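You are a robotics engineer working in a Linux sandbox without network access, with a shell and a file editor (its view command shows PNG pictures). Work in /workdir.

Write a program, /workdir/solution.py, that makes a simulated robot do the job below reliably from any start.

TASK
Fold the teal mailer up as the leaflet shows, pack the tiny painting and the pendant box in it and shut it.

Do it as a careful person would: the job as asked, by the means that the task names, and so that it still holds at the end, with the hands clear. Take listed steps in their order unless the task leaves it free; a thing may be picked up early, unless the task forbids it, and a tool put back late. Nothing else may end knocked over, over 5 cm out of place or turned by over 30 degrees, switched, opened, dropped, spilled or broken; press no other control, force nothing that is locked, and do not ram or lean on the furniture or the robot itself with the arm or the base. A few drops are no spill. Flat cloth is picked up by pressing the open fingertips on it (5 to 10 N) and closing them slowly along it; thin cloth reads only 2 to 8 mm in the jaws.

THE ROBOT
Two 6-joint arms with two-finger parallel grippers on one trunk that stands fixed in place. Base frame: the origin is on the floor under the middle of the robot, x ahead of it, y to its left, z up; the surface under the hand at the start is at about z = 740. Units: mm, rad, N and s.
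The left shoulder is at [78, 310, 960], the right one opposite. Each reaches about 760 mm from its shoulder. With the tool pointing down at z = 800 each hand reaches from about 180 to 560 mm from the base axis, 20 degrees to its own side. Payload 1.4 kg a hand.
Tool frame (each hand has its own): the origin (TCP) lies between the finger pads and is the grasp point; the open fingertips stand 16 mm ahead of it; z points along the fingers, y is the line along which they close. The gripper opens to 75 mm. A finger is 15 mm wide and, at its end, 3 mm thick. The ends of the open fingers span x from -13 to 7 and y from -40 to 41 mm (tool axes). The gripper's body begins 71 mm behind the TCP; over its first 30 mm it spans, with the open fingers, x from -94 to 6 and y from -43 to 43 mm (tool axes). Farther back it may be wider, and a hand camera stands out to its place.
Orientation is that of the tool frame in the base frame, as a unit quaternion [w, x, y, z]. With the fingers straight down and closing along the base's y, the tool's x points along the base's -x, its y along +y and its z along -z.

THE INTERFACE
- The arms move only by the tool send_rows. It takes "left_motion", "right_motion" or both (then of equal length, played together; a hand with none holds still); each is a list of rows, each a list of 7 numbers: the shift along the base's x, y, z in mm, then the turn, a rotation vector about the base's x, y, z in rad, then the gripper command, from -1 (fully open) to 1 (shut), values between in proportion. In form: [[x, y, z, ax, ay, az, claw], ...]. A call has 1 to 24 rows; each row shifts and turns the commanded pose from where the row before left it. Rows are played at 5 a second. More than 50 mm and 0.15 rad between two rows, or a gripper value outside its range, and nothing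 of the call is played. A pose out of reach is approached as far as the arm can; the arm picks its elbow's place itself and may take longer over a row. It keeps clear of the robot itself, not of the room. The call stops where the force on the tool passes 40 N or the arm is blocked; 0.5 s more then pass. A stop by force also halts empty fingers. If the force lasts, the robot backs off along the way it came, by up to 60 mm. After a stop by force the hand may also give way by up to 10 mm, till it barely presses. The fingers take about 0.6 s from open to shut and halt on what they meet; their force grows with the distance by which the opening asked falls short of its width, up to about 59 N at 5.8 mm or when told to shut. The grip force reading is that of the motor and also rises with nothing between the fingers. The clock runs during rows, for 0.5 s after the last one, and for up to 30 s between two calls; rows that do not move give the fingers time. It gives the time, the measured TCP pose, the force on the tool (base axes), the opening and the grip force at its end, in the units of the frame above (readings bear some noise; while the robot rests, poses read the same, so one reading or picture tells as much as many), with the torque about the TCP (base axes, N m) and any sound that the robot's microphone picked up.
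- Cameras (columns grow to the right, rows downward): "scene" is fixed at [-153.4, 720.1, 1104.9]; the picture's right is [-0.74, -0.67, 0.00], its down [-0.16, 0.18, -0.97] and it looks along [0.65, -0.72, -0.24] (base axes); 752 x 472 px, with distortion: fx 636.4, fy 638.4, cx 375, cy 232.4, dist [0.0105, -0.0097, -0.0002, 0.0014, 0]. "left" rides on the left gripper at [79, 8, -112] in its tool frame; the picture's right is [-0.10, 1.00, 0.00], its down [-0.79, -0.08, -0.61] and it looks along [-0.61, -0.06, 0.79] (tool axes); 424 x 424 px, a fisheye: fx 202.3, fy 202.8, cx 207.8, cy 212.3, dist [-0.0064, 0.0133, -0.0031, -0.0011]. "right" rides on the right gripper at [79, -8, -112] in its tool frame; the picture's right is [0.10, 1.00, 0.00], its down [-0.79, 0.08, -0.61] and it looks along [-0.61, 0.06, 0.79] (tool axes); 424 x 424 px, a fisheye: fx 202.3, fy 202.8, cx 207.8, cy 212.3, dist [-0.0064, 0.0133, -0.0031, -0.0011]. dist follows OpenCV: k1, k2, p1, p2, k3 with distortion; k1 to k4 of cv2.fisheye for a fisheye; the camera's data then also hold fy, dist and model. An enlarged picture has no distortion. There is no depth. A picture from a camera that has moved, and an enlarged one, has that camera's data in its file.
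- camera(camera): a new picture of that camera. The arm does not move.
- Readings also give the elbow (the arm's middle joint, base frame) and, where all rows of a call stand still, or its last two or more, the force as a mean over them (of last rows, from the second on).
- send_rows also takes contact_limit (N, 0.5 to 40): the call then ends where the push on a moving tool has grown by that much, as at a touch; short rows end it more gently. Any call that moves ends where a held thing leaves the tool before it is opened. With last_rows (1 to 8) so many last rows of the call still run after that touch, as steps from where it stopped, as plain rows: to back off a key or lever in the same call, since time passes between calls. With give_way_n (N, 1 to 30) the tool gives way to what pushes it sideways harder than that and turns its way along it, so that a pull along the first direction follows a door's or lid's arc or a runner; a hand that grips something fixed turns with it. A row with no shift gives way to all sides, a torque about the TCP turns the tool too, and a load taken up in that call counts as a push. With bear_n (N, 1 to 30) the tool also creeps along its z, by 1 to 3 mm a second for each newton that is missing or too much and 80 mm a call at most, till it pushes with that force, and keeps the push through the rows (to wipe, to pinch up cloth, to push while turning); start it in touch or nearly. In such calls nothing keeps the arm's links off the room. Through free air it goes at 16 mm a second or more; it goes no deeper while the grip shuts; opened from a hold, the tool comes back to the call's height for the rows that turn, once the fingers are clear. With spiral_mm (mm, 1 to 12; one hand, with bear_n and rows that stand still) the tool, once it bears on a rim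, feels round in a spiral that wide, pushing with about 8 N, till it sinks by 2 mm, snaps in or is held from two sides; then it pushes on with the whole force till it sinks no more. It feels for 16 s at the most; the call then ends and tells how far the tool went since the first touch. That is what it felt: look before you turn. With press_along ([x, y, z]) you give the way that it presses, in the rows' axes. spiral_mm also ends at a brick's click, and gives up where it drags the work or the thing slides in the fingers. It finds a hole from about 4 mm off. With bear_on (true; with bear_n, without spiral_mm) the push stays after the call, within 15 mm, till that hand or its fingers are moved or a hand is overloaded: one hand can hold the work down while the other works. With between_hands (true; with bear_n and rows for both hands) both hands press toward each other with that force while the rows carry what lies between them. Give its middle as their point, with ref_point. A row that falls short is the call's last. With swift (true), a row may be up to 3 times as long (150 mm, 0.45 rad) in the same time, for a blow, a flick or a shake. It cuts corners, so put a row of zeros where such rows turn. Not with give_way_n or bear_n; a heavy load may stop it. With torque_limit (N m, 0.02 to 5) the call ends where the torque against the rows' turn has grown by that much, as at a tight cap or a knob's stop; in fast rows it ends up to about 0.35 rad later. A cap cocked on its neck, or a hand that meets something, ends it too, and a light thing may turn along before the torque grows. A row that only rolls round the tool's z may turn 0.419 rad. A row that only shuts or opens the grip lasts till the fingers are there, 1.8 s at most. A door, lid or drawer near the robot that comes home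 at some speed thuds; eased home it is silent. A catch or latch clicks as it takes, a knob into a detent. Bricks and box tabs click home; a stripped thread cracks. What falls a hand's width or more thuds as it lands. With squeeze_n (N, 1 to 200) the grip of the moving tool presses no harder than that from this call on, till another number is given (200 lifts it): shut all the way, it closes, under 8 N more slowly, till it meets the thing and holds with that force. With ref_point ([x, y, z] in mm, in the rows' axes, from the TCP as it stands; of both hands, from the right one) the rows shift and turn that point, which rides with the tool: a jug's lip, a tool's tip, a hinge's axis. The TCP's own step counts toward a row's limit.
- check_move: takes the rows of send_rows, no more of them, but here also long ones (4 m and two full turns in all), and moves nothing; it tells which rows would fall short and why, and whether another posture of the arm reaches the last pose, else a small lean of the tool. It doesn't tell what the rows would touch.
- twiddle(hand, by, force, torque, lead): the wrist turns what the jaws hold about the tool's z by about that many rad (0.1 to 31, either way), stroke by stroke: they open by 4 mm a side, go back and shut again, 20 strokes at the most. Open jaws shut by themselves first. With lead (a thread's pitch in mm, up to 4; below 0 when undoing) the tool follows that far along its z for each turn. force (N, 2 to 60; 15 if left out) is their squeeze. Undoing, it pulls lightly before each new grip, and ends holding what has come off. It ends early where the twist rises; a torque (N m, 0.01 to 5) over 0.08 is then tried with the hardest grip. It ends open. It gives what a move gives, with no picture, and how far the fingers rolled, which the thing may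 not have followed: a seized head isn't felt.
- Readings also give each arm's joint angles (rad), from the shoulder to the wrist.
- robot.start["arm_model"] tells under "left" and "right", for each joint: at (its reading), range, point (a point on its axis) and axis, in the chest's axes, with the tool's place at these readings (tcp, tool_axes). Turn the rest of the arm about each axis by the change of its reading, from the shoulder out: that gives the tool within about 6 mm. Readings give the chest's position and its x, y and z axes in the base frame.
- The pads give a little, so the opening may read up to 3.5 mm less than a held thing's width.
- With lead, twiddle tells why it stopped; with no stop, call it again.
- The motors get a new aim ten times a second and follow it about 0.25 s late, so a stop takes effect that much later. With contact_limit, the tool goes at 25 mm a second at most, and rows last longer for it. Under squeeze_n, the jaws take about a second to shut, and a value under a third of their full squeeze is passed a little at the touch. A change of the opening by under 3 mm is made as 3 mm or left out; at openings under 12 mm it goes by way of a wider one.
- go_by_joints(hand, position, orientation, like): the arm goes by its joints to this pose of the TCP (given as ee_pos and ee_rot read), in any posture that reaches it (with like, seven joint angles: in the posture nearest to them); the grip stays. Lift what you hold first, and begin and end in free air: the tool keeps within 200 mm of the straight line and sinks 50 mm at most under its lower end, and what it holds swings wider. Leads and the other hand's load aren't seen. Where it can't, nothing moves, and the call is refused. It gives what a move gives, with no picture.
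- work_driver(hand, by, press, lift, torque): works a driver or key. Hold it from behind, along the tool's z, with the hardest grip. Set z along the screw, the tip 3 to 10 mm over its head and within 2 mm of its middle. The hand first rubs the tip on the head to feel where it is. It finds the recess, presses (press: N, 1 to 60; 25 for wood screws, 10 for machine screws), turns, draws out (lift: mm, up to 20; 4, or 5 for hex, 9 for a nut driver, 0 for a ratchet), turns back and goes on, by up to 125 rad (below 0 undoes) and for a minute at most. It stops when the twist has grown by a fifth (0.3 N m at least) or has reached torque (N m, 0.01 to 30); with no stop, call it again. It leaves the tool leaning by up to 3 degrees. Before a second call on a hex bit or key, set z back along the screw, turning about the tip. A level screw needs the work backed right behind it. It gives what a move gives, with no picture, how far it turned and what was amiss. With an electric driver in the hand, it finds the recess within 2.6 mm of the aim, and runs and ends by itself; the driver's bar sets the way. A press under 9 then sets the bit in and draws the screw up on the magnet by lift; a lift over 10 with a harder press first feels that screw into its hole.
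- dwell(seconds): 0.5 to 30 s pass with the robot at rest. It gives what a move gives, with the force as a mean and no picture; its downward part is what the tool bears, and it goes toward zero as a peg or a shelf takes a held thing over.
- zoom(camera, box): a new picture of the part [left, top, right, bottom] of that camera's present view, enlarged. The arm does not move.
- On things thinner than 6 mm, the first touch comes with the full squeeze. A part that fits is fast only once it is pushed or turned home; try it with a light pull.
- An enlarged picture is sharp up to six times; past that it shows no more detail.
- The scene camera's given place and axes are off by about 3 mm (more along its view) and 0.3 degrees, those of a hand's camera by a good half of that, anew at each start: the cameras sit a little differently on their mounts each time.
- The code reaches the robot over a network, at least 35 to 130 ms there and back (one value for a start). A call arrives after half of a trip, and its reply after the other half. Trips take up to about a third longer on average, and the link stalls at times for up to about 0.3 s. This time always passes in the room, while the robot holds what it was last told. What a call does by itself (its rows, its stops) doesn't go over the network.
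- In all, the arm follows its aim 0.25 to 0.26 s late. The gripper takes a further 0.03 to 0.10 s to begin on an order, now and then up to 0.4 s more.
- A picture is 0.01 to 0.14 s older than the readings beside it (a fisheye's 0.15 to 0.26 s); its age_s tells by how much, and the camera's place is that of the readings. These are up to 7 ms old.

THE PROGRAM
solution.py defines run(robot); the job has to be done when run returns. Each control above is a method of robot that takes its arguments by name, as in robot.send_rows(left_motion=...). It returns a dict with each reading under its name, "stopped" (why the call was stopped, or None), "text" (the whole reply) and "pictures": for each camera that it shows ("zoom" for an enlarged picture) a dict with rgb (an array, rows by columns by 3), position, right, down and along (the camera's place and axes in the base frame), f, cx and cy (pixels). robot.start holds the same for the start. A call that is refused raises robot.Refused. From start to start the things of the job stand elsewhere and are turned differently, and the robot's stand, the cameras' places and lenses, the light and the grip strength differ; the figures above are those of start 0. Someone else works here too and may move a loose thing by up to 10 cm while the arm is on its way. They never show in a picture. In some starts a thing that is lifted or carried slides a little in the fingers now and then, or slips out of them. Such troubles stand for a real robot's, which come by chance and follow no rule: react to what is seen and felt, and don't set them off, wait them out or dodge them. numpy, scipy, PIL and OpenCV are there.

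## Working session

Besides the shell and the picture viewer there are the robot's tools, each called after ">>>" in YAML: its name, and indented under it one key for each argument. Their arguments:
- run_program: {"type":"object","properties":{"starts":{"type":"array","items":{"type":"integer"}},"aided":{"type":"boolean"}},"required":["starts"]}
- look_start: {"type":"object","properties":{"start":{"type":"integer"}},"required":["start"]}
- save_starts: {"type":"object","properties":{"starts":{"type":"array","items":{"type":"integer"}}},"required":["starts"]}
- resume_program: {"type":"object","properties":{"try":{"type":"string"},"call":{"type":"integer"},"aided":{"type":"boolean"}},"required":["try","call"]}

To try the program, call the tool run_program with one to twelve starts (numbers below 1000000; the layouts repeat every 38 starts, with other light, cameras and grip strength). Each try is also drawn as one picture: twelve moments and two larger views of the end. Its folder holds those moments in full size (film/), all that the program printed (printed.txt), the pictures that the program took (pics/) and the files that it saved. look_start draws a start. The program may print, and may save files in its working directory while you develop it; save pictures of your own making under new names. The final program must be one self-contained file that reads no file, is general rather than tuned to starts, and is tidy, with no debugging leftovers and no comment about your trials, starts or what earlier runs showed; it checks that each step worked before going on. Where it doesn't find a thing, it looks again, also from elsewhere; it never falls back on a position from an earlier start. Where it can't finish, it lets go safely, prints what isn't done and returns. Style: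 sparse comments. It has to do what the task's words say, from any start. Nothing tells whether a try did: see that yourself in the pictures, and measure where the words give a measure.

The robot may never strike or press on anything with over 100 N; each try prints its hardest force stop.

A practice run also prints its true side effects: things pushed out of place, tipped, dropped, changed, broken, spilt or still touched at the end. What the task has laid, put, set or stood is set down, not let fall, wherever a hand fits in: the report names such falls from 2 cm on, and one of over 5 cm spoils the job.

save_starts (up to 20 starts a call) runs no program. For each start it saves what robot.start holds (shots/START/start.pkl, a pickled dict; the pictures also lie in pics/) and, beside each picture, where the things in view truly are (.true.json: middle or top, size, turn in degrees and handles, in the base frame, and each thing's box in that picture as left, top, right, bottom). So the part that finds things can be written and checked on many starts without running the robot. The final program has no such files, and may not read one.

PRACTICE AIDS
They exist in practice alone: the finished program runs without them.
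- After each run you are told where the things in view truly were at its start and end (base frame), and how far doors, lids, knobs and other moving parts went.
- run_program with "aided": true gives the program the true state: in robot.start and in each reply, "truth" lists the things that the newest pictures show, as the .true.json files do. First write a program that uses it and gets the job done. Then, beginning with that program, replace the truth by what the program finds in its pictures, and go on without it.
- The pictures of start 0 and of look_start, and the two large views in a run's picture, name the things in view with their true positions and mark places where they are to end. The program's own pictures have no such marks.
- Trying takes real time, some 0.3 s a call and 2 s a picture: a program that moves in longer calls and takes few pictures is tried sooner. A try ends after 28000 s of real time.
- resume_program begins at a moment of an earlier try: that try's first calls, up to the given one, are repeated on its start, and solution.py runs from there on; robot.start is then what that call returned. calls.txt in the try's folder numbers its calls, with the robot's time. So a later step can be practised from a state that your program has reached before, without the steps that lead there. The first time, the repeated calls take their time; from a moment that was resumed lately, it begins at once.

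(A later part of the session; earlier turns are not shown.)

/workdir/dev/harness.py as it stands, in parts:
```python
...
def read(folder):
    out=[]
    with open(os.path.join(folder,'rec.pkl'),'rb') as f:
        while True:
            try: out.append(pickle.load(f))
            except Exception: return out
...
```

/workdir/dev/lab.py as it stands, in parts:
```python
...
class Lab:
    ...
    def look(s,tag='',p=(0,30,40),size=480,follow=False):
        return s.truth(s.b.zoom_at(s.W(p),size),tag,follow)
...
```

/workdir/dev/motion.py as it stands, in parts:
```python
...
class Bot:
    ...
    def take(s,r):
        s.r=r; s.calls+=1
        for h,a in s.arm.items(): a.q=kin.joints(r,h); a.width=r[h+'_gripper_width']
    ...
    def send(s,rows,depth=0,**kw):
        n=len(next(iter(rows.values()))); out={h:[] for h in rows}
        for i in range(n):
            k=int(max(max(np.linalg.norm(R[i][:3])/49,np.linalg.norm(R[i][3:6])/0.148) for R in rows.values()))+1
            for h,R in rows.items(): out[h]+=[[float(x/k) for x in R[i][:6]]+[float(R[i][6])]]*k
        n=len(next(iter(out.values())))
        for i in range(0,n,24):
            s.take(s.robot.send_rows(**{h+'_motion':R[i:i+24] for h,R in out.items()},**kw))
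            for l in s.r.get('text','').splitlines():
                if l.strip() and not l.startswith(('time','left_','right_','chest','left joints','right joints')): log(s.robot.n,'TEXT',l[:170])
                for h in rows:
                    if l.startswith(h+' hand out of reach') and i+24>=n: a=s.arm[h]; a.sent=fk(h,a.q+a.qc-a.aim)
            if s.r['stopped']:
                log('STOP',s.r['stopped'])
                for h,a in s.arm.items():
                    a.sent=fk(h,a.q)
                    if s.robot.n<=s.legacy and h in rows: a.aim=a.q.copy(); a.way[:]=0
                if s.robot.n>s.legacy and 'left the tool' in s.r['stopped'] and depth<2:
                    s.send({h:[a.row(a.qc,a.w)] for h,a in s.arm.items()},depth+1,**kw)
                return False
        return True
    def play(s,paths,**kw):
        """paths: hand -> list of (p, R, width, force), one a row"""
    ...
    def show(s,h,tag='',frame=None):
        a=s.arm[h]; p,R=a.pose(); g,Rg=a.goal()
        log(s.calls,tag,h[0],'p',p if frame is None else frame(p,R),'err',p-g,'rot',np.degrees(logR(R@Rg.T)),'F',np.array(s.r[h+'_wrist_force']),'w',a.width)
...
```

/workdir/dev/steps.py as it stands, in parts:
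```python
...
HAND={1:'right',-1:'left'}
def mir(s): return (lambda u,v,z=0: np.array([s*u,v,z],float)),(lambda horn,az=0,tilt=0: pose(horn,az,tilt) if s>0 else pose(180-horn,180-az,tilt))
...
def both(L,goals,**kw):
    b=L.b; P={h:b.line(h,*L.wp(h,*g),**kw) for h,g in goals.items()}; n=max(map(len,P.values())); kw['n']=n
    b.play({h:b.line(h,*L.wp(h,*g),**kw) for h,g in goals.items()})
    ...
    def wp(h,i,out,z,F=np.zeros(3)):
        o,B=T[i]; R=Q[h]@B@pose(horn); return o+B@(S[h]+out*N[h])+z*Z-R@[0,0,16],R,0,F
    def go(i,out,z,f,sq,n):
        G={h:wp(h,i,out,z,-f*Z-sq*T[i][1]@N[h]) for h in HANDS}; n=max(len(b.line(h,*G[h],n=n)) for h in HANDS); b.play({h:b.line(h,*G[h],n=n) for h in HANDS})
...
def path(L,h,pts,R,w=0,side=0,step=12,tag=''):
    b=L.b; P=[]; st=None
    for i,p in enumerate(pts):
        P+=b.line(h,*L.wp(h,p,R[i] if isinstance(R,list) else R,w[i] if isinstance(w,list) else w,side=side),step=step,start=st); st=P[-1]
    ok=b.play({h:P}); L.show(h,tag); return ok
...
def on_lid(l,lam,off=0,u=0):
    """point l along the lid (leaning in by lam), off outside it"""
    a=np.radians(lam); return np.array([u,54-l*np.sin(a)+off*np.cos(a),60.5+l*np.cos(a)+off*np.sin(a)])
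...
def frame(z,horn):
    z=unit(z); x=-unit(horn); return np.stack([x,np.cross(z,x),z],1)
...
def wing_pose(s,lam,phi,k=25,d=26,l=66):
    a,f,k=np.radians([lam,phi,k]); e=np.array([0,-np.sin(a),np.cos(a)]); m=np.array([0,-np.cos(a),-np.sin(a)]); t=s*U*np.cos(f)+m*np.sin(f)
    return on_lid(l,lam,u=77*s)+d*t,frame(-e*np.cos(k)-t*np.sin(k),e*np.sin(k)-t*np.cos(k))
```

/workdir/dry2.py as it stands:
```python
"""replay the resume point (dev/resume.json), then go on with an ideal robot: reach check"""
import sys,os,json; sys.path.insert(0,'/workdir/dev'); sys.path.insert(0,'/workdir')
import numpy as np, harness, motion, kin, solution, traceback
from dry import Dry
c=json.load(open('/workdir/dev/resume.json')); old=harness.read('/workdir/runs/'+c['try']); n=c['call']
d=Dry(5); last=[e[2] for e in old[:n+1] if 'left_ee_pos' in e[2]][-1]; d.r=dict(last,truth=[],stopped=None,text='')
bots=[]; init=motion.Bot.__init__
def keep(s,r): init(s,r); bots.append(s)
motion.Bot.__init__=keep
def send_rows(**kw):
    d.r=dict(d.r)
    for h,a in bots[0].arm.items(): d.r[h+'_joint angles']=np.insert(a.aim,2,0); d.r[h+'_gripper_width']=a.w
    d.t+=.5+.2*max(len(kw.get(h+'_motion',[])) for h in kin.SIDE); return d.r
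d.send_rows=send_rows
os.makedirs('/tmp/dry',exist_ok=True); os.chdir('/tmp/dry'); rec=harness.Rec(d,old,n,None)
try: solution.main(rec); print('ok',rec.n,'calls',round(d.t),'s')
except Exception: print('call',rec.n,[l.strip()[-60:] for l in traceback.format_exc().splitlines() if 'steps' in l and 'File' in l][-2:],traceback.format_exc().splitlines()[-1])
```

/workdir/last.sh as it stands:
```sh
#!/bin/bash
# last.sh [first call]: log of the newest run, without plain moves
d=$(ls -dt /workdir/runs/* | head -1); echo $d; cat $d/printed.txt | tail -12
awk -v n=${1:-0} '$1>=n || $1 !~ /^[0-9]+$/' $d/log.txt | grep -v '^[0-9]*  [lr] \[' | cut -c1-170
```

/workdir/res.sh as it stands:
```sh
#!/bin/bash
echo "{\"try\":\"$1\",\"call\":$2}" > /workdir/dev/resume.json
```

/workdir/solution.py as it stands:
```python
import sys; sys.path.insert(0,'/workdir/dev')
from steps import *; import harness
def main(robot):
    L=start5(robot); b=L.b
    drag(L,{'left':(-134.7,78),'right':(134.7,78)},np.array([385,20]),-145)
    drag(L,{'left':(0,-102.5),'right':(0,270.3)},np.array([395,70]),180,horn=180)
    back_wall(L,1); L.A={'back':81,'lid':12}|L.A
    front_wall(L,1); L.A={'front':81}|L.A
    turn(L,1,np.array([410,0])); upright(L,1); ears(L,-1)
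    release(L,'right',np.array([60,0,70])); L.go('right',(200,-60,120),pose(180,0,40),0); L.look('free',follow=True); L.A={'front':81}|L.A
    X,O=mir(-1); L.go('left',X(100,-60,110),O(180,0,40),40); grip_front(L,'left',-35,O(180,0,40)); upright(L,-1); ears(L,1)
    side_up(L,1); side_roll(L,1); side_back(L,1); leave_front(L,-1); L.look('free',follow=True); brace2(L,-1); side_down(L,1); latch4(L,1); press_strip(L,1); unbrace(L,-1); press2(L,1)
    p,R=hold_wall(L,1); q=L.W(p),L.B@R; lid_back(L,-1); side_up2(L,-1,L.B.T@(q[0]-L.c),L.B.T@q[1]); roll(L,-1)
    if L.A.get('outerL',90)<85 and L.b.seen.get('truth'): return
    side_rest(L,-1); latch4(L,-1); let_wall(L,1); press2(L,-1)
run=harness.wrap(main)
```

View /workdir/runs/056_start5/film.png

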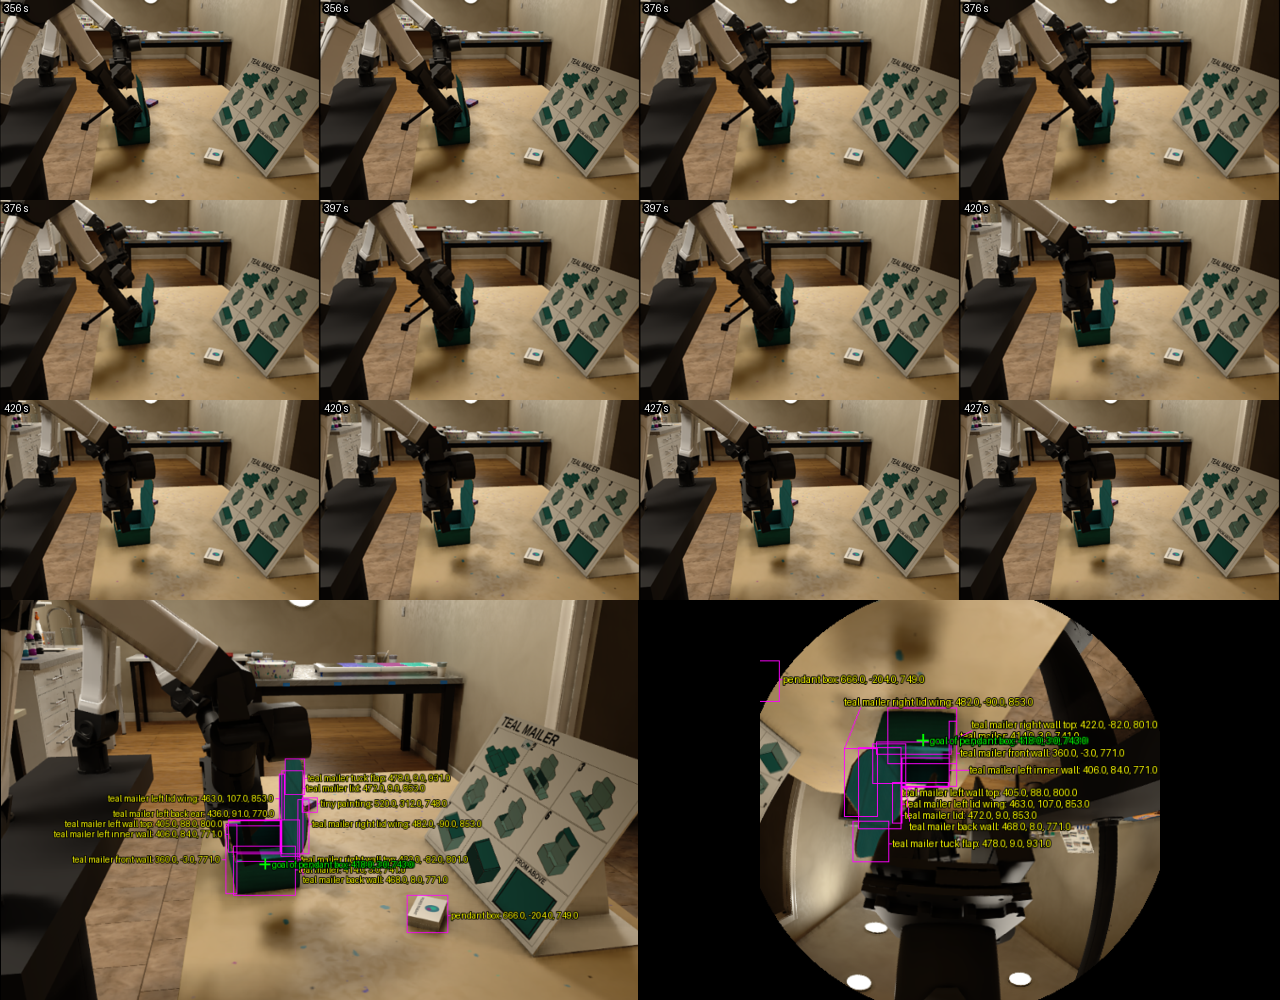

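```bash
cd /workdir && ./last.sh 200 | tail -70; cat dry.py; cat snap.py; cat dev/draw.py
```

```text
/workdir/runs/056_start5
200     up ([416.0, 13.0, 741.0], -86.0, 0) bearL=85 fearL=79 fearR=89 front=88 innerR=91 lid=10 outerR=90 topR=89
204 hold r [ 88.5 -10.5  22. ] err [ 3.5 -2.5 -3. ] F [-0.6 -0.4  1. ] w 8.8
206     held ([415.0, 9.0, 741.0], -85.0, 0) back=89 bearL=85 fearL=79 fearR=90 front=88 innerR=92 lid=10 outerR=90 topR=89
209 TEXT the right forearm leant on something, up to 6 N
209 lid back l [-18.3  90.7 129. ] err [ 1.7 -5.4 -1.9] F [-0.9 -3.8  1.4] w 0.0
210     lid back ([416.0, 9.0, 741.0], -85.0, 0) back=84 bearL=85 bearR=89 fearR=90 front=88 innerR=92 lid=-20 outerR=90 topR=89
212 TEXT the right forearm leant on something, up to 6 N
214     lid free ([416.0, 9.0, 741.0], -85.0, 0) back=87 bearR=90 fearL=79 fearR=90 front=88 innerR=92 lid=-3 outerR=90 topR=89
218     lifted ([414.0, -1.0, 758.0], -85.0, 10) back=87 bearR=89 fearR=90 front=88 innerR=92 lid=-3 outerR=90 topR=89
221     side 20 ([415.0, 2.0, 741.0], -85.0, 0) back=88 bearR=90 fearL=79 fearR=90 front=88 innerL=7 innerR=92 outerL=16 outerR=90 topL=8 topR=89
222 92 l [-90.2 -12.3 105.5] err [-0.5  2.7  1.9] F [-2.6 -2.3  0.9] w 0.0
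223     side 92 ([415.0, 2.0, 741.0], -85.0, 0) bearL=89 bearR=90 fearL=89 fearR=90 front=88 innerL=6 innerR=92 outerL=88 outerR=90 topL=6 topR=89
224 90 l [-41.2  -6.9  69.5] err [5.8 3.1 5.5] F [-1.1 -0.8  2.7] w 65.3
225     roll 90 ([415.0, 2.0, 741.0], -85.0, 0) back=88 bearL=89 fearL=89 fearR=90 front=88 innerL=13 innerR=92 outerL=88 outerR=90 topL=76 topR=89
226 95 l [-44.8  -5.9  63.9] err [2.2 4.1 3.9] F [-2.7 -1.4  2.3] w 51.7
227     95 ([415.0, 2.0, 741.0], -85.0, 0) back=88 bearL=89 fearL=89 fearR=90 front=88 innerL=10 innerR=92 outerL=88 outerR=90 topL=86 topR=89
228 100 l [-44.4  -6.6  58.8] err [2.6 3.4 3.8] F [-1.5 -1.4  2.4] w 51.5
229     100 ([415.0, 2.0, 741.0], -85.0, 0) back=88 bearL=90 fearL=90 fearR=90 front=88 innerL=10 innerR=92 outerL=90 outerR=90 topL=89 topR=89
230 110 l [-44.2  -6.1  51. ] err [3.8 3.9 5. ] F [-1.4 -2.1  2.9] w 48.8
231     110 ([415.0, 2.0, 741.0], -85.0, 0) back=88 bearL=90 fearL=90 fearR=90 front=88 innerL=10 innerR=92 outerL=90 outerR=90 topL=99 topR=89
232 down l [-49.8  -3.   26.6] err [2.2 7.  6.6] F [-2.1 -0.8  3. ] w 40.3
233     down ([415.0, 2.0, 741.0], -85.0, 0) back=88 bearL=90 fearL=90 fearR=90 front=88 innerL=41 innerR=91 outerL=90 outerR=90 topL=99 topR=89
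234 floor l [-50.3  -5.1   9.7] err [4.7 4.9 3.7] F [-0.8 -0.2  2. ] w 40.3
235     floor ([415.0, 2.0, 741.0], -85.0, 0) back=88 bearL=90 fearL=90 fearR=90 front=88 innerL=49 innerR=91 outerL=90 outerR=90 topL=99 topR=89
236 TEXT stopped in row 1 (left hand): the held thing left the tool; the commanded pose is now the measured one
STOP stopped in row 1 (left hand): the held thing left the tool; the commanded pose is now the measured one
237 closing l [-62.2  -5.9   7.2] err [-0.2  4.1  1.2] F [0.2 0.5 2.8] w 29.9
238     closing ([415.0, 2.0, 741.0], -84.0, 0) back=88 bearL=90 fearL=90 fearR=90 front=88 innerL=66 innerR=91 outerL=90 outerR=90 topL=94 topR=89
239 pinch l [-84.9  -5.7   8.7] err [0.1 4.3 2.7] F [0.5 0.7 2. ] w 8.6
240     pinch ([415.0, 2.0, 741.0], -85.0, 0) back=88 bearL=90 fearL=90 fearR=90 front=88 innerL=108 innerR=91 outerL=90 outerR=90 topL=72 topR=89
241 light l [-84.2  -6.1   8.7] err [0.8 3.9 2.7] F [ 0.4  1.1 -0.1] w 8.6
242     light ([415.0, 2.0, 741.0], -85.0, 0) back=88 bearL=90 fearL=90 fearR=90 front=88 innerL=109 innerR=91 outerL=90 outerR=90 topL=72 topR=89
243 open l [-86.5  -7.8   8.1] err [-1.5  2.2  0.1] F [ 0.2 -0.3 -1.2] w 23.8
244     open ([415.0, 2.0, 741.0], -85.0, 0) back=88 bearL=90 fearL=90 fearR=90 front=88 innerL=102 innerR=91 outerL=90 outerR=90 topL=77 topR=89
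246     out ([415.0, 2.0, 741.0], -85.0, 0) back=88 bearL=90 fearL=90 fearR=90 front=88 innerL=101 innerR=91 outerL=90 outerR=90 topL=78 topR=89
251     let go ([414.0, 2.0, 741.0], -84.0, 0) back=88 bearL=90 fearL=90 fearR=89 front=88 innerL=101 lid=-3 outerL=90 topL=78 topR=88
254 TEXT heard: click, click
254 press l [-73.   -5.8  61.9] err [ 0.  -0.8  0.9] F [-1.9 -0.7  9.1] w 0.0
255     press 5 ([414.0, 2.0, 741.0], -84.0, 0) back=89 bearL=90 fearL=90 fearR=90 front=89 innerL=98 lid=-3 outerL=90 topL=81 topR=88
256 press l [-73.9  -7.5  57.6] err [-0.9 -2.5 -3.4] F [-0.7 -1.4 13.7] w 0.0
257     press 12 ([414.0, 2.0, 741.0], -84.0, 0) back=89 bearL=90 fearL=90 fearR=90 front=89 innerL=89 lid=-3 outerL=90 topL=92 topR=88
260     up ([414.0, 3.0, 741.0], -84.0, 0) back=89 bearL=90 fearL=90 fearR=90 front=89 innerL=88 lid=-3 outerL=90 topL=91 topR=88
"""run solution.main on an ideal robot: reach check only"""
import sys,os,pickle,numpy as np; sys.path.insert(0,'/workdir/dev'); sys.path.insert(0,'/workdir')
import json, kin, motion; from motion import rv,q2R; from tab import truth
class Dry:
    Refused=RuntimeError
    def __init__(s,n):
        s.start=pickle.load(open(f'/workdir/shots/{n}/start.pkl','rb')); s.start['truth']=list(truth(n).values()); s.r=dict(s.start,truth=[]); s.n=0; s.t=0
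        s.p={h:(np.array(s.r[h+'_ee_pos']),q2R(s.r[h+'_ee_rot'])) for h in kin.SIDE}
    def send_rows(s,**kw):
        s.n+=1; s.r=dict(s.r)
        for h in kin.SIDE:
            for row in kw.get(h+'_motion',[]):
                p,R=s.p[h]; s.p[h]=(p+row[:3],rv(row[3:6])@R); s.r[h+'_gripper_width']=(1-row[6])*37.5
            s.r[h+'_joint angles']=np.insert(kin.ik(h,*s.p[h])[0],2,0)
        s.t+=.5+.2*max(len(kw.get(h+'_motion',[])) for h in kin.SIDE); return s.r
    def camera(s,**kw): s.n+=1; return s.r
    zoom=dwell=camera
if __name__=='__main__':
    d=Dry(int(sys.argv[1])); os.makedirs('/tmp/dry',exist_ok=True); import solution; os.chdir('/tmp/dry'); solution.main(d); print('ok',d.n,'calls',d.t,'s')
import sys,pickle; sys.path.insert(0,'/workdir/dev'); import draw
S=pickle.load(open(f'runs/{sys.argv[1]}/snaps.pkl','rb')); want=sys.argv[2:]
draw.sheet([s for s in S if s[0].split()[0] in want],'v/a.png',size=(480,330),scale=1.25)
"""debug renderer and clearance check: panels from hinge angles, grippers from poses (box frame)"""
import numpy as np, cv2, box
from scipy.spatial import ConvexHull
def hand_parts(w):
    P=[]
    for s in(1,-1):
        P.append([(x,s*(w/2+y),z) for x,y,z in[(6,0,16),(6,3,16),(-6,0,16),(-6,3,16),(6,0,-8),(6,7,-8),(-30,0,-8),(-30,7,-8),(6,0,-60),(6,24,-60),(-94,0,-58),(-94,20,-58)]])
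    P.append([(x,y,z) for x in(6,-94) for y in(-43,43) for z in(-71,-88)])
    P.append([(-44+30*np.cos(a),30*np.sin(a),z) for a in np.arange(8)*np.pi/4 for z in(-88,-200)])
    P.append([(79+x,y,-112+z) for x in(-14,14) for y in(-20,20) for z in(-14,14)])
    P.append([(x,y,-112+z) for x in(-14,70) for y in(-5,5) for z in(-5,5)])
    return [np.array(p,float) for p in P]
def solids(A,hands):
    out=[]; T=box.frames(A)
    for n,(_,_,_,poly) in box.PANELS.items():
        R,t=T[n]; out.append((n,np.array([(u,v,z) for u,v in poly for z in(0,3)])@R.T+t))
    for h,(p,R,w) in hands.items():
        out+=[(h+str(i),P@R.T+p) for i,P in enumerate(hand_parts(w))]
    return out
def view(S,az,el,centre=(0,20,60),scale=1.3,size=(520,400)):
    a,e=np.radians([az,el]); f=-np.array([np.cos(a)*np.cos(e),np.sin(a)*np.cos(e),np.sin(e)]); r=np.array([-np.sin(a),np.cos(a),0]); d=np.cross(f,r)
    M=np.stack([r,d,f]); im=np.full((size[1],size[0],3),235,np.uint8); zb=np.full(im.shape[:2],1e9); ids=np.zeros(im.shape[:2],int); yy,xx=np.indices(zb.shape)
    for k,(n,P) in enumerate(S):
        Q=(P-centre)@M.T*scale+[size[0]/2,size[1]/2,0]; H=ConvexHull(Q)
        col=np.array((90,90,220) if n[:5]=='right' else (220,120,70) if n[:4]=='left' else (150,200,60) if 'ear' in n else (170,170,30))
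        for tri,eq in zip(H.simplices,H.equations):
            if eq[2]>-1e-3: continue
            m=np.zeros(zb.shape,np.uint8); cv2.fillConvexPoly(m,np.round(Q[tri,:2]).astype(np.int32),1); z=np.clip(-(eq[0]*xx+eq[1]*yy+eq[3])/eq[2],Q[tri,2].min(),Q[tri,2].max())
            m=(m>0)&(z<zb); zb[m]=z[m]; im[m]=col*(0.55+0.45*abs(eq[:3]@[.3,.5,.81])); ids[m]=k+1
    im[1:][ids[1:]!=ids[:-1]]=0; im[:,1:][ids[:,1:]!=ids[:,:-1]]=0
    return im
def sheet(frames,out,views=((-60,30),(0,0),(-90,0)),**kw):
    rows=[]
    for tag,A,hands in frames:
        S=solids(A,hands); row=np.hstack([view(S,*v,**kw) for v in views]); cv2.putText(row,str(tag),(4,16),0,.5,(0,0,0)); rows.append(row)
    cv2.imwrite(out,np.vstack(rows))
```

```bash
cd /workdir
cat > t.py <<'E'
import sys; sys.path.insert(0,'/workdir/dev')
from steps import *
def tip_pose(s,lam,th,k,hs,r=22,u=30):
    a=np.radians(th); t=np.array([0,-np.sin(a),np.cos(a)]); k=np.radians(k)
    return on_lid(104.5,lam)+r*t+s*u*U,frame(-t*np.cos(k)-s*U*np.sin(k),hs*(s*U*np.cos(k)-t*np.sin(k)))
for cx in (410,450,490):
  B=Rz(-90); c=np.array([cx,0,740.])
  for hs in(1,-1):
    for k in(0,20,40):
        out=[]
        for lam,th in((0,0),(0,30),(0,60),(0,75),(0,90),(0,105),(-15,90),(-25,80)):
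            p,R=tip_pose(1,lam,th,k,hs); R=B@R; q,m=ik('right',c+B@p-R@[0,0,16],R); out.append('%5.2f'%m)
        print(cx,hs,k,*out)
  for k in(40,50,60):
    out=[]
    for lam,phi in((0,0),(0,45),(0,95),(0,110),(-25,55),(28,55),(-25,20)):
        p,R=wing_pose(1,lam,phi,k,24,58); R=B@R; q,m=ik('right',c+B@p-R@[0,0,16],R); out.append('%5.2f'%m)
    print(cx,'wing',k,*out)
  for al in(50,58):
    out=[]
    for v,z in((25,105),(8,111),(-29,77)):
        R=B@mir(1)[1](90,0,al); q,m=ik('right',c+B@np.array([60,v,z+25.])-R@[0,0,16],R); out.append('%5.2f'%m)
    print(cx,'fork',al,*out,(-R[:,0]).round(1))
E
python3 t.py
```

```text
410 1 0 -0.02 -0.09  0.03  0.21 -0.16 -0.73 -0.10  0.33
410 1 20  0.08  0.07  0.20  0.33 -0.23 -0.67 -0.17  0.21
410 1 40  0.12  0.15  0.28  0.27 -0.18 -0.53 -0.10  0.20
410 -1 0 -0.24  0.72  0.76  0.60  0.08 -0.54  0.11  0.58
410 -1 20  0.21  1.07  0.75  0.51 -0.10 -0.57 -0.06  0.32
410 -1 40  0.60  0.99  0.58  0.30 -0.22 -0.60 -0.16  0.17
410 wing 40  0.76  1.00  1.08  0.94  0.72  0.42  0.36
410 wing 50  0.69  0.80  0.95  0.78  1.03  0.21  0.64
410 wing 60  0.51  0.63  0.80  0.61  1.14 -0.25  0.62
410 fork 50  0.70  0.70  0.70 [ 1.  0. -0.]
410 fork 58  0.55  0.56  0.56 [ 1.  0. -0.]
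450 1 0 -0.23 -0.03  0.09  0.26 -0.06 -0.59 -0.01  0.35
450 1 20  0.11  0.11  0.24  0.35 -0.11 -0.53 -0.05  0.30
450 1 40  0.15  0.18  0.30  0.37 -0.05 -0.39  0.02  0.31
450 -1 0 -0.53  0.60  0.82  0.67  0.15 -0.41  0.19  0.63
450 -1 20 -0.11  1.03  0.86  0.55 -0.02 -0.46  0.03  0.39
450 -1 40  0.32  0.95  0.71  0.38 -0.11 -0.48 -0.05  0.27
450 wing 40  0.64  1.18  1.11  0.97  0.44  0.56 -0.03
450 wing 50  0.69  0.97  1.00  0.81  0.89  0.30  0.32
450 wing 60  0.51  0.80  0.88  0.65  1.19 -0.11  0.62
450 fork 50  0.69  0.69  0.70 [ 1.  0. -0.]
450 fork 58  0.55  0.55  0.56 [ 1.  0. -0.]
490 1 0 -0.44  0.01  0.14  0.29  0.04 -0.45  0.09  0.37
490 1 20 -0.06  0.14  0.26  0.37 -0.00 -0.39  0.07  0.40
490 1 40  0.18  0.21  0.32  0.40  0.07 -0.26  0.14  0.42
490 -1 0 -0.84  0.33  0.87  0.74  0.23 -0.28  0.28  0.65
490 -1 20 -0.44  0.83  0.82  0.60  0.07 -0.34  0.13  0.47
490 -1 40 -0.04  0.91  0.75  0.45  0.00 -0.35  0.06  0.37
490 wing 40  0.32  1.26  1.14  0.85  0.08  0.71 -0.39
490 wing 50  0.44  1.16  1.03  0.84  0.52  0.39 -0.07
490 wing 60  0.50  0.97  0.93  0.69  0.98  0.01  0.27
490 fork 50  0.34  0.49  0.69 [ 1.  0. -0.]
490 fork 58  0.43  0.55  0.55 [ 1.  0. -0.]
```

```bash
cd /workdir && cat >> dev/steps.py <<'E'
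def tip_pose(s,lam,th,k=20,r=24,u=35):
    a=np.radians(th); t=np.array([0,-np.sin(a),np.cos(a)]); k=np.radians(k)
    return on_lid(104.5,lam)+r*t+s*u*U,frame(-t*np.cos(k)-s*U*np.sin(k),-s*U*np.cos(k)+t*np.sin(k))
def grip(g,out=0,w=0,F=(0,0,0)): return g[0]-out*g[1][:,2],g[1],w,F
def wing(s,lam,phi,**kw): return grip(wing_pose(s,lam,phi,50,24,58),**kw)
def rows(L,P,tag='',**kw):
    L.b.play({h:[L.wp(h,*g) for g in G] for h,G in P.items()},**kw)
    for h in P: L.show(h,tag)
def wings(L):
    b=L.b; D=(0,0,-2)
    both(L,{HAND[s]:(mir(s)[0](185,-10,150),mir(s)[1](180,0,50),40) for s in(1,-1)})
    both(L,{HAND[s]:wing(s,0,0,out=65,w=40) for s in(1,-1)}); both(L,{HAND[s]:wing(s,0,0,w=40) for s in(1,-1)},n=4)
    both(L,{HAND[s]:wing(s,0,0) for s in(1,-1)},n=1); L.look('pinched')
    rows(L,{HAND[s]:[wing(s,0,f,F=D) for f in np.linspace(0,97,17)] for s in(1,-1)},'wings'); L.look('wings'); b.take(L.robot.dwell(seconds=8))
    rows(L,{HAND[s]:[wing(s,0,f) for f in np.linspace(97,58,6)] for s in(1,-1)},'back')
def tuck(L,s):
    b=L.b; h,o=HAND[s],HAND[-s]
    L.go(h,*wing(s,0,58,w=30),n=3); L.go(h,*wing(s,0,58,w=30,out=70))
    L.go(o,*wing(-s,15,58),n=3); L.look('one wing')
    L.go(h,*grip(tip_pose(s,15,15),65,40)); L.go(h,*grip(tip_pose(s,15,15),0,40),n=4); L.go(h,*grip(tip_pose(s,15,15)),n=3); L.look('tuck held')
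    T=[(15-37*t,15+65*t) for t in np.linspace(0,1,16)]
    rows(L,{h:[grip(tip_pose(s,*t)) for t in T],o:[wing(-s,t[0],58) for t in T]},'tuck'); L.look('tuck'); b.take(L.robot.dwell(seconds=8))
    T=[(-22+34*t,80-8*t) for t in np.linspace(0,1,8)]
    rows(L,{h:[grip(tip_pose(s,*t)) for t in T],o:[wing(-s,t[0],58) for t in T]},'tuck back')
    L.go(h,*grip(tip_pose(s,*T[-1]),0,30),n=3); L.go(h,*grip(tip_pose(s,*T[-1]),55,30),n=3); L.go(h,mir(s)[0](170,-30,190),mir(s)[1](150,-20,55),30); L.look('tuck free')
    rows(L,{o:[wing(-s,a,58,F=(0,0,-3)) for a in(16,20,24,27)]},'lid'); L.look('lid'); b.take(L.robot.dwell(seconds=4))
    L.go(o,*wing(-s,15,58),n=3); L.go(o,*wing(-s,15,58,w=30),n=3); L.go(o,*wing(-s,15,58,w=30,out=70)); L.look('free',follow=True)
def fork(s,u,v,z,w,F=(0,0),al=58):
    """u of the lower fingertip, v and z of the upper one"""
    X,O=mir(s); R=O(90,0,al); return X(u,v,z-w*np.sin(np.radians(al))),R,w,X(F[0],0,F[1]),np.sign(-R[2,1])
def wings_in(L):
    b=L.b; lam=L.A.get('lid',0)+L.A.get('back',90)-90; c=on_lid(104.5,lam)
    both(L,{HAND[s]:fork(s,165,c[1]-18,c[2]+26,75) for s in(1,-1)}); both(L,{HAND[s]:fork(s,74,c[1]-18,c[2]+24,75,(-2,0)) for s in(1,-1)},step=12); L.look('wings pushed')
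    def at(s,a): c=on_lid(104.5,a); return fork(s,74,c[1]-np.interp(a,[10,50],[16,2]),c[2]+2,np.interp(a,[20,52],[75,55]),(-2,-1.5))
    for A in([lam,*np.arange(lam+3,27,3)],[28,31,34,37],[40,43,46,49,52]):
        rows(L,{HAND[s]:[at(s,a) for a in A] for s in(1,-1)},'lid %d'%A[-1]); L.look('lid %d'%A[-1])
E
sed -i 's/^run=harness/    wings(L); tuck(L,1); wings_in(L)\nrun=harness/' solution.py && ./res.sh 056_start5 260 && python3 dry2.py
```

```text
ok 301 calls 46 s
```

>>> resume_program:
  try: "056_start5"
  call: 260
  aided: true

```text
start 5: the program ran to its end; ended at 494 s after 32 calls; force stops 0; side effects: none; picture: runs/057_start5/film.png
truly, at the start (base frame, mm): teal mailer middle [424.0, -20.0, 741.0], turned -95.0 degrees; tiny painting middle [520.0, 312.0, 748.0], turned -130.0 degrees; teal mailer inside top [428.0, -20.0, 743.0], turned -95.0 degrees; pendant box middle [666.0, -204.0, 749.0], turned -121.0 degrees; teal mailer right inner wall middle [408.0, -202.0, 741.0], turned to 0.0 degrees (shut 90.0, open 0.0); teal mailer right wall top middle [411.0, -170.0, 741.0], turned to 0.0 degrees (shut 90.0, open 0.0); teal mailer left inner wall middle [440.0, 162.0, 741.0], turned to 0.0 degrees (shut 90.0, open 0.0); teal mailer right front ear middle [333.0, -121.0, 741.0], turned to -0.0 degrees (shut 90.0, open 0.0); teal mailer right outer wall middle [414.0, -137.0, 741.0], turned to -0.0 degrees (shut 90.0, open 0.0); teal mailer left wall top middle [437.0, 130.0, 741.0], turned to 0.0 degrees (shut 90.0, open 0.0); teal mailer left front ear middle [352.0, 96.0, 741.0], turned to -0.0 degrees (shut 90.0, open 0.0)
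truly, at the end (base frame, mm): teal mailer middle [445.0, -12.0, 741.0], turned -62.0 degrees; tiny painting middle [520.0, 312.0, 748.0], turned -130.0 degrees; teal mailer inside top [448.0, -10.0, 743.0], turned -62.0 degrees; pendant box middle [666.0, -204.0, 749.0], turned -121.0 degrees; teal mailer left lid wing middle [431.0, 86.0, 852.0], turned to 40.8 degrees (shut 90.0, open 0.0); teal mailer left wall top middle [404.0, 63.0, 800.0], turned to 90.7 degrees (shut 90.0, open 0.0); teal mailer left outer wall middle [403.0, 66.0, 771.0], turned to 89.5 degrees (shut 90.0, open 0.0); teal mailer left front ear middle [377.0, 48.0, 770.0], turned to 89.5 degrees (shut 90.0, open 0.0); teal mailer left inner wall middle [406.0, 59.0, 771.0], turned to 88.6 degrees (shut 90.0, open 0.0); teal mailer left back ear middle [430.0, 77.0, 769.0], turned to 89.5 degrees (shut 90.0, open 0.0); teal mailer lid middle [487.0, 11.0, 853.0], turned to 4.4 degrees (shut 90.0, open 0.0); teal mailer tuck flap middle [481.0, 8.0, 931.0], turned to -1.2 degrees (shut 90.0, open 0.0); teal mailer right lid wing middle [516.0, -77.0, 852.0], turned to 48.8 degrees (shut 90.0, open 0.0); teal mailer right wall top middle [485.0, -87.0, 801.0], turned to 87.6 degrees (shut 90.0, open 0.0); teal mailer front wall middle [397.0, -38.0, 771.0], turned to 89.5 degrees (shut 90.0, open 0.0); teal mailer back wall middle [492.0, 13.0, 771.0], turned to 90.8 degrees (shut 90.0, open 0.0)
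truly, parts that move: teal mailer right inner wall turns from 90 (shut) to 0 (open) degrees: 0 at the start, 0 to 91.7 on the way, 91.7 at the end; teal mailer right wall top turns from 90 (shut) to 0 (open) degrees: 0 at the start, 0 to 89.2 on the way, 87.6 at the end; teal mailer left inner wall turns from 90 (shut) to 0 (open) degrees: 0 at the start, 0 to 108.6 on the way, 88.6 at the end; teal mailer right front ear turns from 90 (shut) to 0 (open) degrees: -0 at the start, -0 to 90 on the way, 89.5 at the end; teal mailer right outer wall turns from 90 (shut) to 0 (open) degrees: -0 at the start, -0 to 90.4 on the way, 89.5 at the end; teal mailer left wall top turns from 90 (shut) to 0 (open) degrees: 0 at the start, 0 to 99.3 on the way, 90.7 at the end; teal mailer left front ear turns from 90 (shut) to 0 (open) degrees: -0 at the start, -0 to 90 on the way, 89.5 at the end; teal mailer left lid wing turns from 90 (shut) to 0 (open) degrees: -0.5 at the start, -0.5 to 90.7 on the way, 40.8 at the end
Traceback (most recent call last): | File "/workdir/dev/harness.py", line 34, in go | File "solution.py", line 16, in main | File "/workdir/dev/steps.py", line 289, in wings_in | File "/workdir/dev/steps.py", line 24, in both | File "/workdir/dev/motion.py", line 79, in play | ror: out of reach right [ 485.6 -156.4  920. ] [  4.7  60.8  37.   91.8  39.8 -43.2] -0.07
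```

```bash
cd /workdir && ./last.sh 260 | tail -45 | cut -c1-150 | sed 's/bear[LR]=[0-9]* //g; s/fear[LR]=[0-9]* //g; s/inner[LR]=[0-9]* //g; s/outer[LR]=[0-9]* //g; s/top[LR]=[0-9]* *//g; s/front=[0-9]* //g'; ls runs/057_start5/pics
```

```text
/workdir/runs/057_start5
Traceback (most recent call last): | File "/workdir/dev/harness.py", line 34, in go | File "solution.py", line 16, in main | File "/workdir/dev/steps.
STOP stopped in row 1 (left hand): the held thing left the tool; the commanded pose is now the measured one
260     up ([414.0, 3.0, 741.0], -84.0, 0) back=89 lid=-3 
265     pinched ([412.0, 2.0, 742.0], -84.0, 0) 
266 TEXT left hand out of reach, approached as far as the arm can: row 17 (row 17: the arm would meet the other arm; short by 3.0 mm and 0.052 rad)
266 TEXT right hand out of reach, approached as far as the arm can: row 17 (row 17: the arm would meet the other arm; short by 2.0 mm and 0.052 rad)
266 TEXT stops so far: 1
266 TEXT stopped in row 17 (left hand): the arm was blocked (arm near the other arm); the commanded pose is now the measured one
STOP stopped in row 17 (left hand): the arm was blocked (arm near the other arm); the commanded pose is now the measured one
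266 wings r [ 81.5  34.4 114.8] err [ 7.4  4.2 -3.7] F [-0.   1.8  1.2] w 2.2
266 wings l [-82.   31.1 114.5] err [-7.9  0.9 -4. ] F [0.4 0.3 1.5] w 3.2
267     wings ([404.0, 0.0, 750.0], -84.0, 9) lid=8 wingL=83 wingR=
269 TEXT left hand out of reach, approached as far as the arm can: row 2 (row 2: the arm would meet the other arm; short by 5.0 mm and 0.07 rad)
269 TEXT right hand out of reach, approached as far as the arm can: row 2 (row 2: the arm would meet the other arm; short by 3.0 mm and 0.052 rad)
269 TEXT stops so far: 1
269 back r [ 72.9  26.7 118.3] err [-16.8  -7.   -0.2] F [ 3.1 -2.1 -0.3] w 2.2
269 back l [-76.9  26.9 115. ] err [12.8 -6.7 -3.5] F [-3.5 -1.7  0.1] w 3.2
270 TEXT stops so far: 1
271 TEXT stops so far: 1
272 TEXT stops so far: 1
273     one wing ([452.0, -14.0, 745.0], -60.0, 2) back=91 lid=12 wingL=35 wingR=49
274 TEXT stops so far: 1
275 TEXT stops so far: 1
276 TEXT stops so far: 1
277     tuck held ([452.0, -15.0, 745.0], -60.0, 2) back=91 lid=12 wingL=35 wingR=49
278 TEXT stops so far: 1
278 tuck r [ 27.6  62.5 152.7] err [-7.4 -7.  -8.9] F [ 0.3 -0.1  1. ] w 0.0
278 tuck l [-80.2  61.5 119.5] err [ 9.5  4.6 -2.4] F [-0.3 -2.3 -0.3] w 3.1
279     tuck ([452.0, -24.0, 758.0], -62.0, 14) back=91 wingL=37 wingR=49
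281 TEXT stops so far: 1
281 tuck back r [ 25.5   6.1 174.1] err [-9.5 -3.4  4. ] F [-1.3  1.2 -2. ] w 0.0
281 tuck back l [-77.5  18.1 108.8] err [12.2 -4.  -4.2] F [ 1.  -1.3  3. ] w 3.1
282 TEXT stops so far: 1
283 TEXT stops so far: 1
284 TEXT stops so far: 1
285     tuck free ([441.0, -21.0, 744.0], -64.0, 2) back=90 lid=10 wingL=37 wingR=49
286 TEXT stops so far: 1
286 lid l [-79.2   8.1 100.4] err [10.5 -1.4 -2.5] F [-0.  -0.1  5.8] w 2.9
287     lid ([441.0, -21.0, 750.0], -64.0, 6) back=90 lid=21 wingL=38 wingR=48
289 TEXT stops so far: 1
290 TEXT stops so far: 1
291 TEXT stops so far: 1
292     free ([445.0, -12.0, 741.0], -62.0, 0) lid=4 wingL=41 wingR=49
319_zoom.json
319_zoom.png
325_zoom.json
325_zoom.png
327_zoom.json
327_zoom.png
334_zoom.json
334_zoom.png
338_zoom.json
338_zoom.png
340_zoom.json
340_zoom.png
347_zoom.json
347_zoom.png
349_zoom.json
349_zoom.png
354_zoom.json
354_zoom.png
```

```bash
cd /workdir && python3 - <<'E'
import re
s=open('dev/steps.py').read()
a=s.index("    rows(L,{HAND[s]:[wing(s,0,f,F=D)"); b=s.index("def tuck(L,s)")
s=s[:a]+'''    f0={1:0,-1:0}
    for f1 in({1:20,-1:105},{1:105,-1:45},{1:58,-1:58}):
        rows(L,{HAND[s]:[wing(s,0,f,F=D) for f in np.linspace(f0[s],f1[s],16 if max(f1.values())>60 else 8)] for s in(1,-1)},'wings'); L.look('wings'); f0=f1
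        if max(f1.values())>60: b.take(L.robot.dwell(seconds=6))
'''+s[b:]
open('dev/steps.py','w').write(s)
s=open('dev/motion.py').read()
s=s.replace("l.startswith(('time',","l.startswith(('stops so far','time',")
open('dev/motion.py','w').write(s)
E
cat > lg.sh <<'E'
#!/bin/bash
./last.sh $1 | tail -${2:-45} | sed 's/bear[LR]=[0-9]* //g; s/fear[LR]=[0-9]* //g; s/inner[LR]=[0-9]* //g; s/outer[LR]=[0-9]* //g; s/top[LR]=[0-9]* *//g; s/front=[0-9]* //g; s/\.0,/,/g' | cut -c1-150
E
chmod +x lg.sh; ./res.sh 056_start5 260 && python3 dry2.py
```

```text
ok 305 calls 50 s
```

>>> resume_program:
  try: "056_start5"
  call: 260
  aided: true

```text
start 5: the program ran to its end; ended at 502 s after 36 calls; force stops 0; side effects: none; picture: runs/058_start5/film.png
truly, at the start (base frame, mm): teal mailer middle [424.0, -20.0, 741.0], turned -95.0 degrees; tiny painting middle [520.0, 312.0, 748.0], turned -130.0 degrees; teal mailer inside top [428.0, -20.0, 743.0], turned -95.0 degrees; pendant box middle [666.0, -204.0, 749.0], turned -121.0 degrees; teal mailer right inner wall middle [408.0, -202.0, 741.0], turned to 0.0 degrees (shut 90.0, open 0.0); teal mailer right wall top middle [411.0, -170.0, 741.0], turned to 0.0 degrees (shut 90.0, open 0.0); teal mailer left inner wall middle [440.0, 162.0, 741.0], turned to 0.0 degrees (shut 90.0, open 0.0); teal mailer right front ear middle [333.0, -121.0, 741.0], turned to -0.0 degrees (shut 90.0, open 0.0); teal mailer right outer wall middle [414.0, -137.0, 741.0], turned to -0.0 degrees (shut 90.0, open 0.0); teal mailer left wall top middle [437.0, 130.0, 741.0], turned to 0.0 degrees (shut 90.0, open 0.0); teal mailer left front ear middle [352.0, 96.0, 741.0], turned to -0.0 degrees (shut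 90.0, open 0.0)
truly, at the end (base frame, mm): teal mailer middle [420.0, -5.0, 741.0], turned -76.0 degrees; tiny painting middle [520.0, 312.0, 748.0], turned -130.0 degrees; pendant box middle [666.0, -204.0, 749.0], turned -121.0 degrees; teal mailer left lid wing middle [429.0, 89.0, 852.0], turned to 56.4 degrees (shut 90.0, open 0.0); teal mailer left wall top middle [399.0, 78.0, 800.0], turned to 90.7 degrees (shut 90.0, open 0.0); teal mailer left outer wall middle [398.0, 81.0, 771.0], turned to 89.5 degrees (shut 90.0, open 0.0); teal mailer left inner wall middle [400.0, 74.0, 771.0], turned to 88.6 degrees (shut 90.0, open 0.0); teal mailer left back ear middle [428.0, 85.0, 769.0], turned to 89.5 degrees (shut 90.0, open 0.0); teal mailer tuck flap middle [443.0, 1.0, 918.0], turned to 55.1 degrees (shut 90.0, open 0.0); teal mailer right lid wing middle [472.0, -83.0, 852.0], turned to 57.7 degrees (shut 90.0, open 0.0); teal mailer lid middle [468.0, 7.0, 853.0], turned to 2.8 degrees (shut 90.0, open 0.0); teal mailer right wall top middle [441.0, -88.0, 801.0], turned to 87.9 degrees (shut 90.0, open 0.0); teal mailer front wall middle [368.0, -19.0, 771.0], turned to 89.5 degrees (shut 90.0, open 0.0); teal mailer right front ear middle [412.0, -95.0, 770.0], turned to 89.5 degrees (shut 90.0, open 0.0); teal mailer right outer wall middle [442.0, -91.0, 771.0], turned to 89.5 degrees (shut 90.0, open 0.0); teal mailer right inner wall middle [440.0, -84.0, 772.0], turned to 91.4 degrees (shut 90.0, open 0.0)
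truly, parts that move: teal mailer right inner wall turns from 90 (shut) to 0 (open) degrees: 0 at the start, 0 to 91.7 on the way, 91.4 at the end; teal mailer right wall top turns from 90 (shut) to 0 (open) degrees: 0 at the start, 0 to 87.9 on the way, 87.9 at the end; teal mailer left inner wall turns from 90 (shut) to 0 (open) degrees: 0 at the start, 0 to 88.6 on the way, 88.6 at the end; teal mailer right front ear turns from 90 (shut) to 0 (open) degrees: -0 at the start, -0 to 89.5 on the way, 89.5 at the end; teal mailer right outer wall turns from 90 (shut) to 0 (open) degrees: -0 at the start, -0 to 89.5 on the way, 89.5 at the end; teal mailer left wall top turns from 90 (shut) to 0 (open) degrees: 0 at the start, 0 to 90.8 on the way, 90.7 at the end; teal mailer left front ear turns from 90 (shut) to 0 (open) degrees: -0 at the start, -0 to 89.5 on the way, 89.5 at the end; teal mailer left lid wing turns from 90 (shut) to 0 (open) degrees: -0.5 at the start, -0.5 to 104.9 on the way, 56.4 at the end
Traceback (most recent call last): | File "/workdir/dev/harness.py", line 34, in go | File "solution.py", line 16, in main | File "/workdir/dev/steps.py", line 291, in wings_in | File "/workdir/dev/steps.py", line 24, in both | File "/workdir/dev/motion.py", line 79, in play | ror: out of reach right [ 480.3 -154.1  909.5] [  2.5  65.6  36.7  92.7  34.5 -23. ] -0.08
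```

```bash
cd /workdir && ./lg.sh 261; ls runs/058_start5/pics | grep png | tr '\n' ' '
```

```text
/workdir/runs/058_start5
Traceback (most recent call last): | File "/workdir/dev/harness.py", line 34, in go | File "solution.py", line 16, in main | File "/workdir/dev/steps.
STOP stopped in row 1 (left hand): the held thing left the tool; the commanded pose is now the measured one
265     pinched ([413, 2, 742.0], -84, 0) 
266 wings r [102.   40.6 115.3] err [ 2.4 -5.2 -3.2] F [2.1 2.5 1.7] w 2.2
266 wings l [-70.   31.5 114.9] err [ 0.8  0.7 -3.6] F [-2.6 -0.2  2.2] w 2.9
267     wings ([405, 0, 746.0], -86, 4) lid=3 wingL=105 wingR=18
269 wings r [ 65.8  32.3 117. ] err [-5.   1.4 -1.5] F [ 2.  -1.7  2.5] w 2.2
269 wings l [-99.1  38.4 114.7] err [-5.2  1.4 -3.8] F [-1.4 -1.1  2.3] w 2.9
270     wings ([411, 11, 744.0], -85, 2) lid=2 wingL=48 wingR=102
272 wings r [ 91.4  32.5 115.7] err [ 1.7 -1.1 -2.8] F [ 0.5 -2.8  2.7] w 2.2
272 wings l [-88.   29.4 115.7] err [ 1.7 -4.2 -2.8] F [ 1.5  1.8 -0.3] w 2.9
273     wings ([407, -2, 743.0], -83, 2) wingL=55 wingR=60
277     one wing ([410, -2, 741.0], -83, 0) back=91 lid=13 wingL=56 wingR=59
281     tuck held ([409, 0, 742.0], -84, 0) back=91 lid=12 wingL=57 wingR=59
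282 tuck r [ 32.2  69.  164.5] err [-2.8 -0.5  3. ] F [-0.9  1.1  2.8] w 2.2
282 tuck l [-88.8  54.  116.3] err [ 0.9 -2.8 -5.6] F [ 0.2 -2.8 -1.9] w 3.8
283     tuck ([412, 0, 753.0], -83, 12) back=91 lid=-2 tuck=94 wingL=58 wingR=59
285 tuck back r [ 35.2   9.4 171.4] err [ 0.2 -0.1  1.3] F [-0.6  3.  -1.3] w 2.2
285 tuck back l [-87.3  18.  110.3] err [ 2.4 -4.1 -2.7] F [ 0.  -0.6  2.3] w 3.1
289     tuck free ([411, -2, 742.0], -82, 0) back=91 lid=10 tuck=55 wingL=55 wingR=59
290 lid l [-92.8   3.6  89.7] err [ -3.1  -5.9 -13.2] F [0.4 0.7 3.5] w 3.2
291     lid ([410, -1, 742.0], -81, 1) back=91 lid=20 tuck=55 wingL=54 wingR=58
296     free ([420, -5, 741.0], -76, 0) lid=3 tuck=55 wingL=56 wingR=58
320_zoom.png 325_zoom.png 327_zoom.png 331_zoom.png 334_zoom.png 338_zoom.png 342_zoom.png 344_zoom.png 351_zoom.png 353_zoom.png 358_zoom.png 
```

```bash
cd /workdir && python3 - <<'E'
s=open('dev/steps.py').read()
a=s.index("def fork(s,u")
s=s[:a]+'''def fork(s,u,v,z,w,F=(0,0),al=56,az=-18):
    """u of the lower fingertip, v and z of the upper one"""
    X,O=mir(s); R=O(90+az,az,al); sd=np.sign(-R[2,1]); d=sd*w*R[:,1]; return X(u,v+d[1],z+d[2]),R,w,X(F[0],0,F[1]),sd
def wings_in(L):
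    b=L.b; lam=L.A.get('lid',0)+L.A.get('back',90)-90; c=on_lid(104.5,lam)
    both(L,{HAND[s]:fork(s,160,c[1]-20,c[2]+30,75) for s in(1,-1)}); both(L,{HAND[s]:fork(s,73,c[1]-16,c[2]+28,75,(-2,0)) for s in(1,-1)},step=12); L.look('wings pushed')
    def at(s,a): c=on_lid(104.5,a); return fork(s,73,c[1]-np.interp(a,[10,50],[16,0]),c[2]+np.interp(a,[3,20],[10,2]),np.interp(a,[20,52],[75,55]),(-2,-1.5))
    for A in([lam,*np.arange(lam+3,27,3)],[28,31,34,37],[40,43,46,49,52]):
        rows(L,{HAND[s]:[at(s,a) for a in A] for s in(1,-1)},'lid %d'%A[-1]); L.look('lid %d'%A[-1])
'''
open('dev/steps.py','w').write(s)
E
./res.sh 058_start5 296 && python3 dry2.py
```

```text
ok 305 calls 10 s
```

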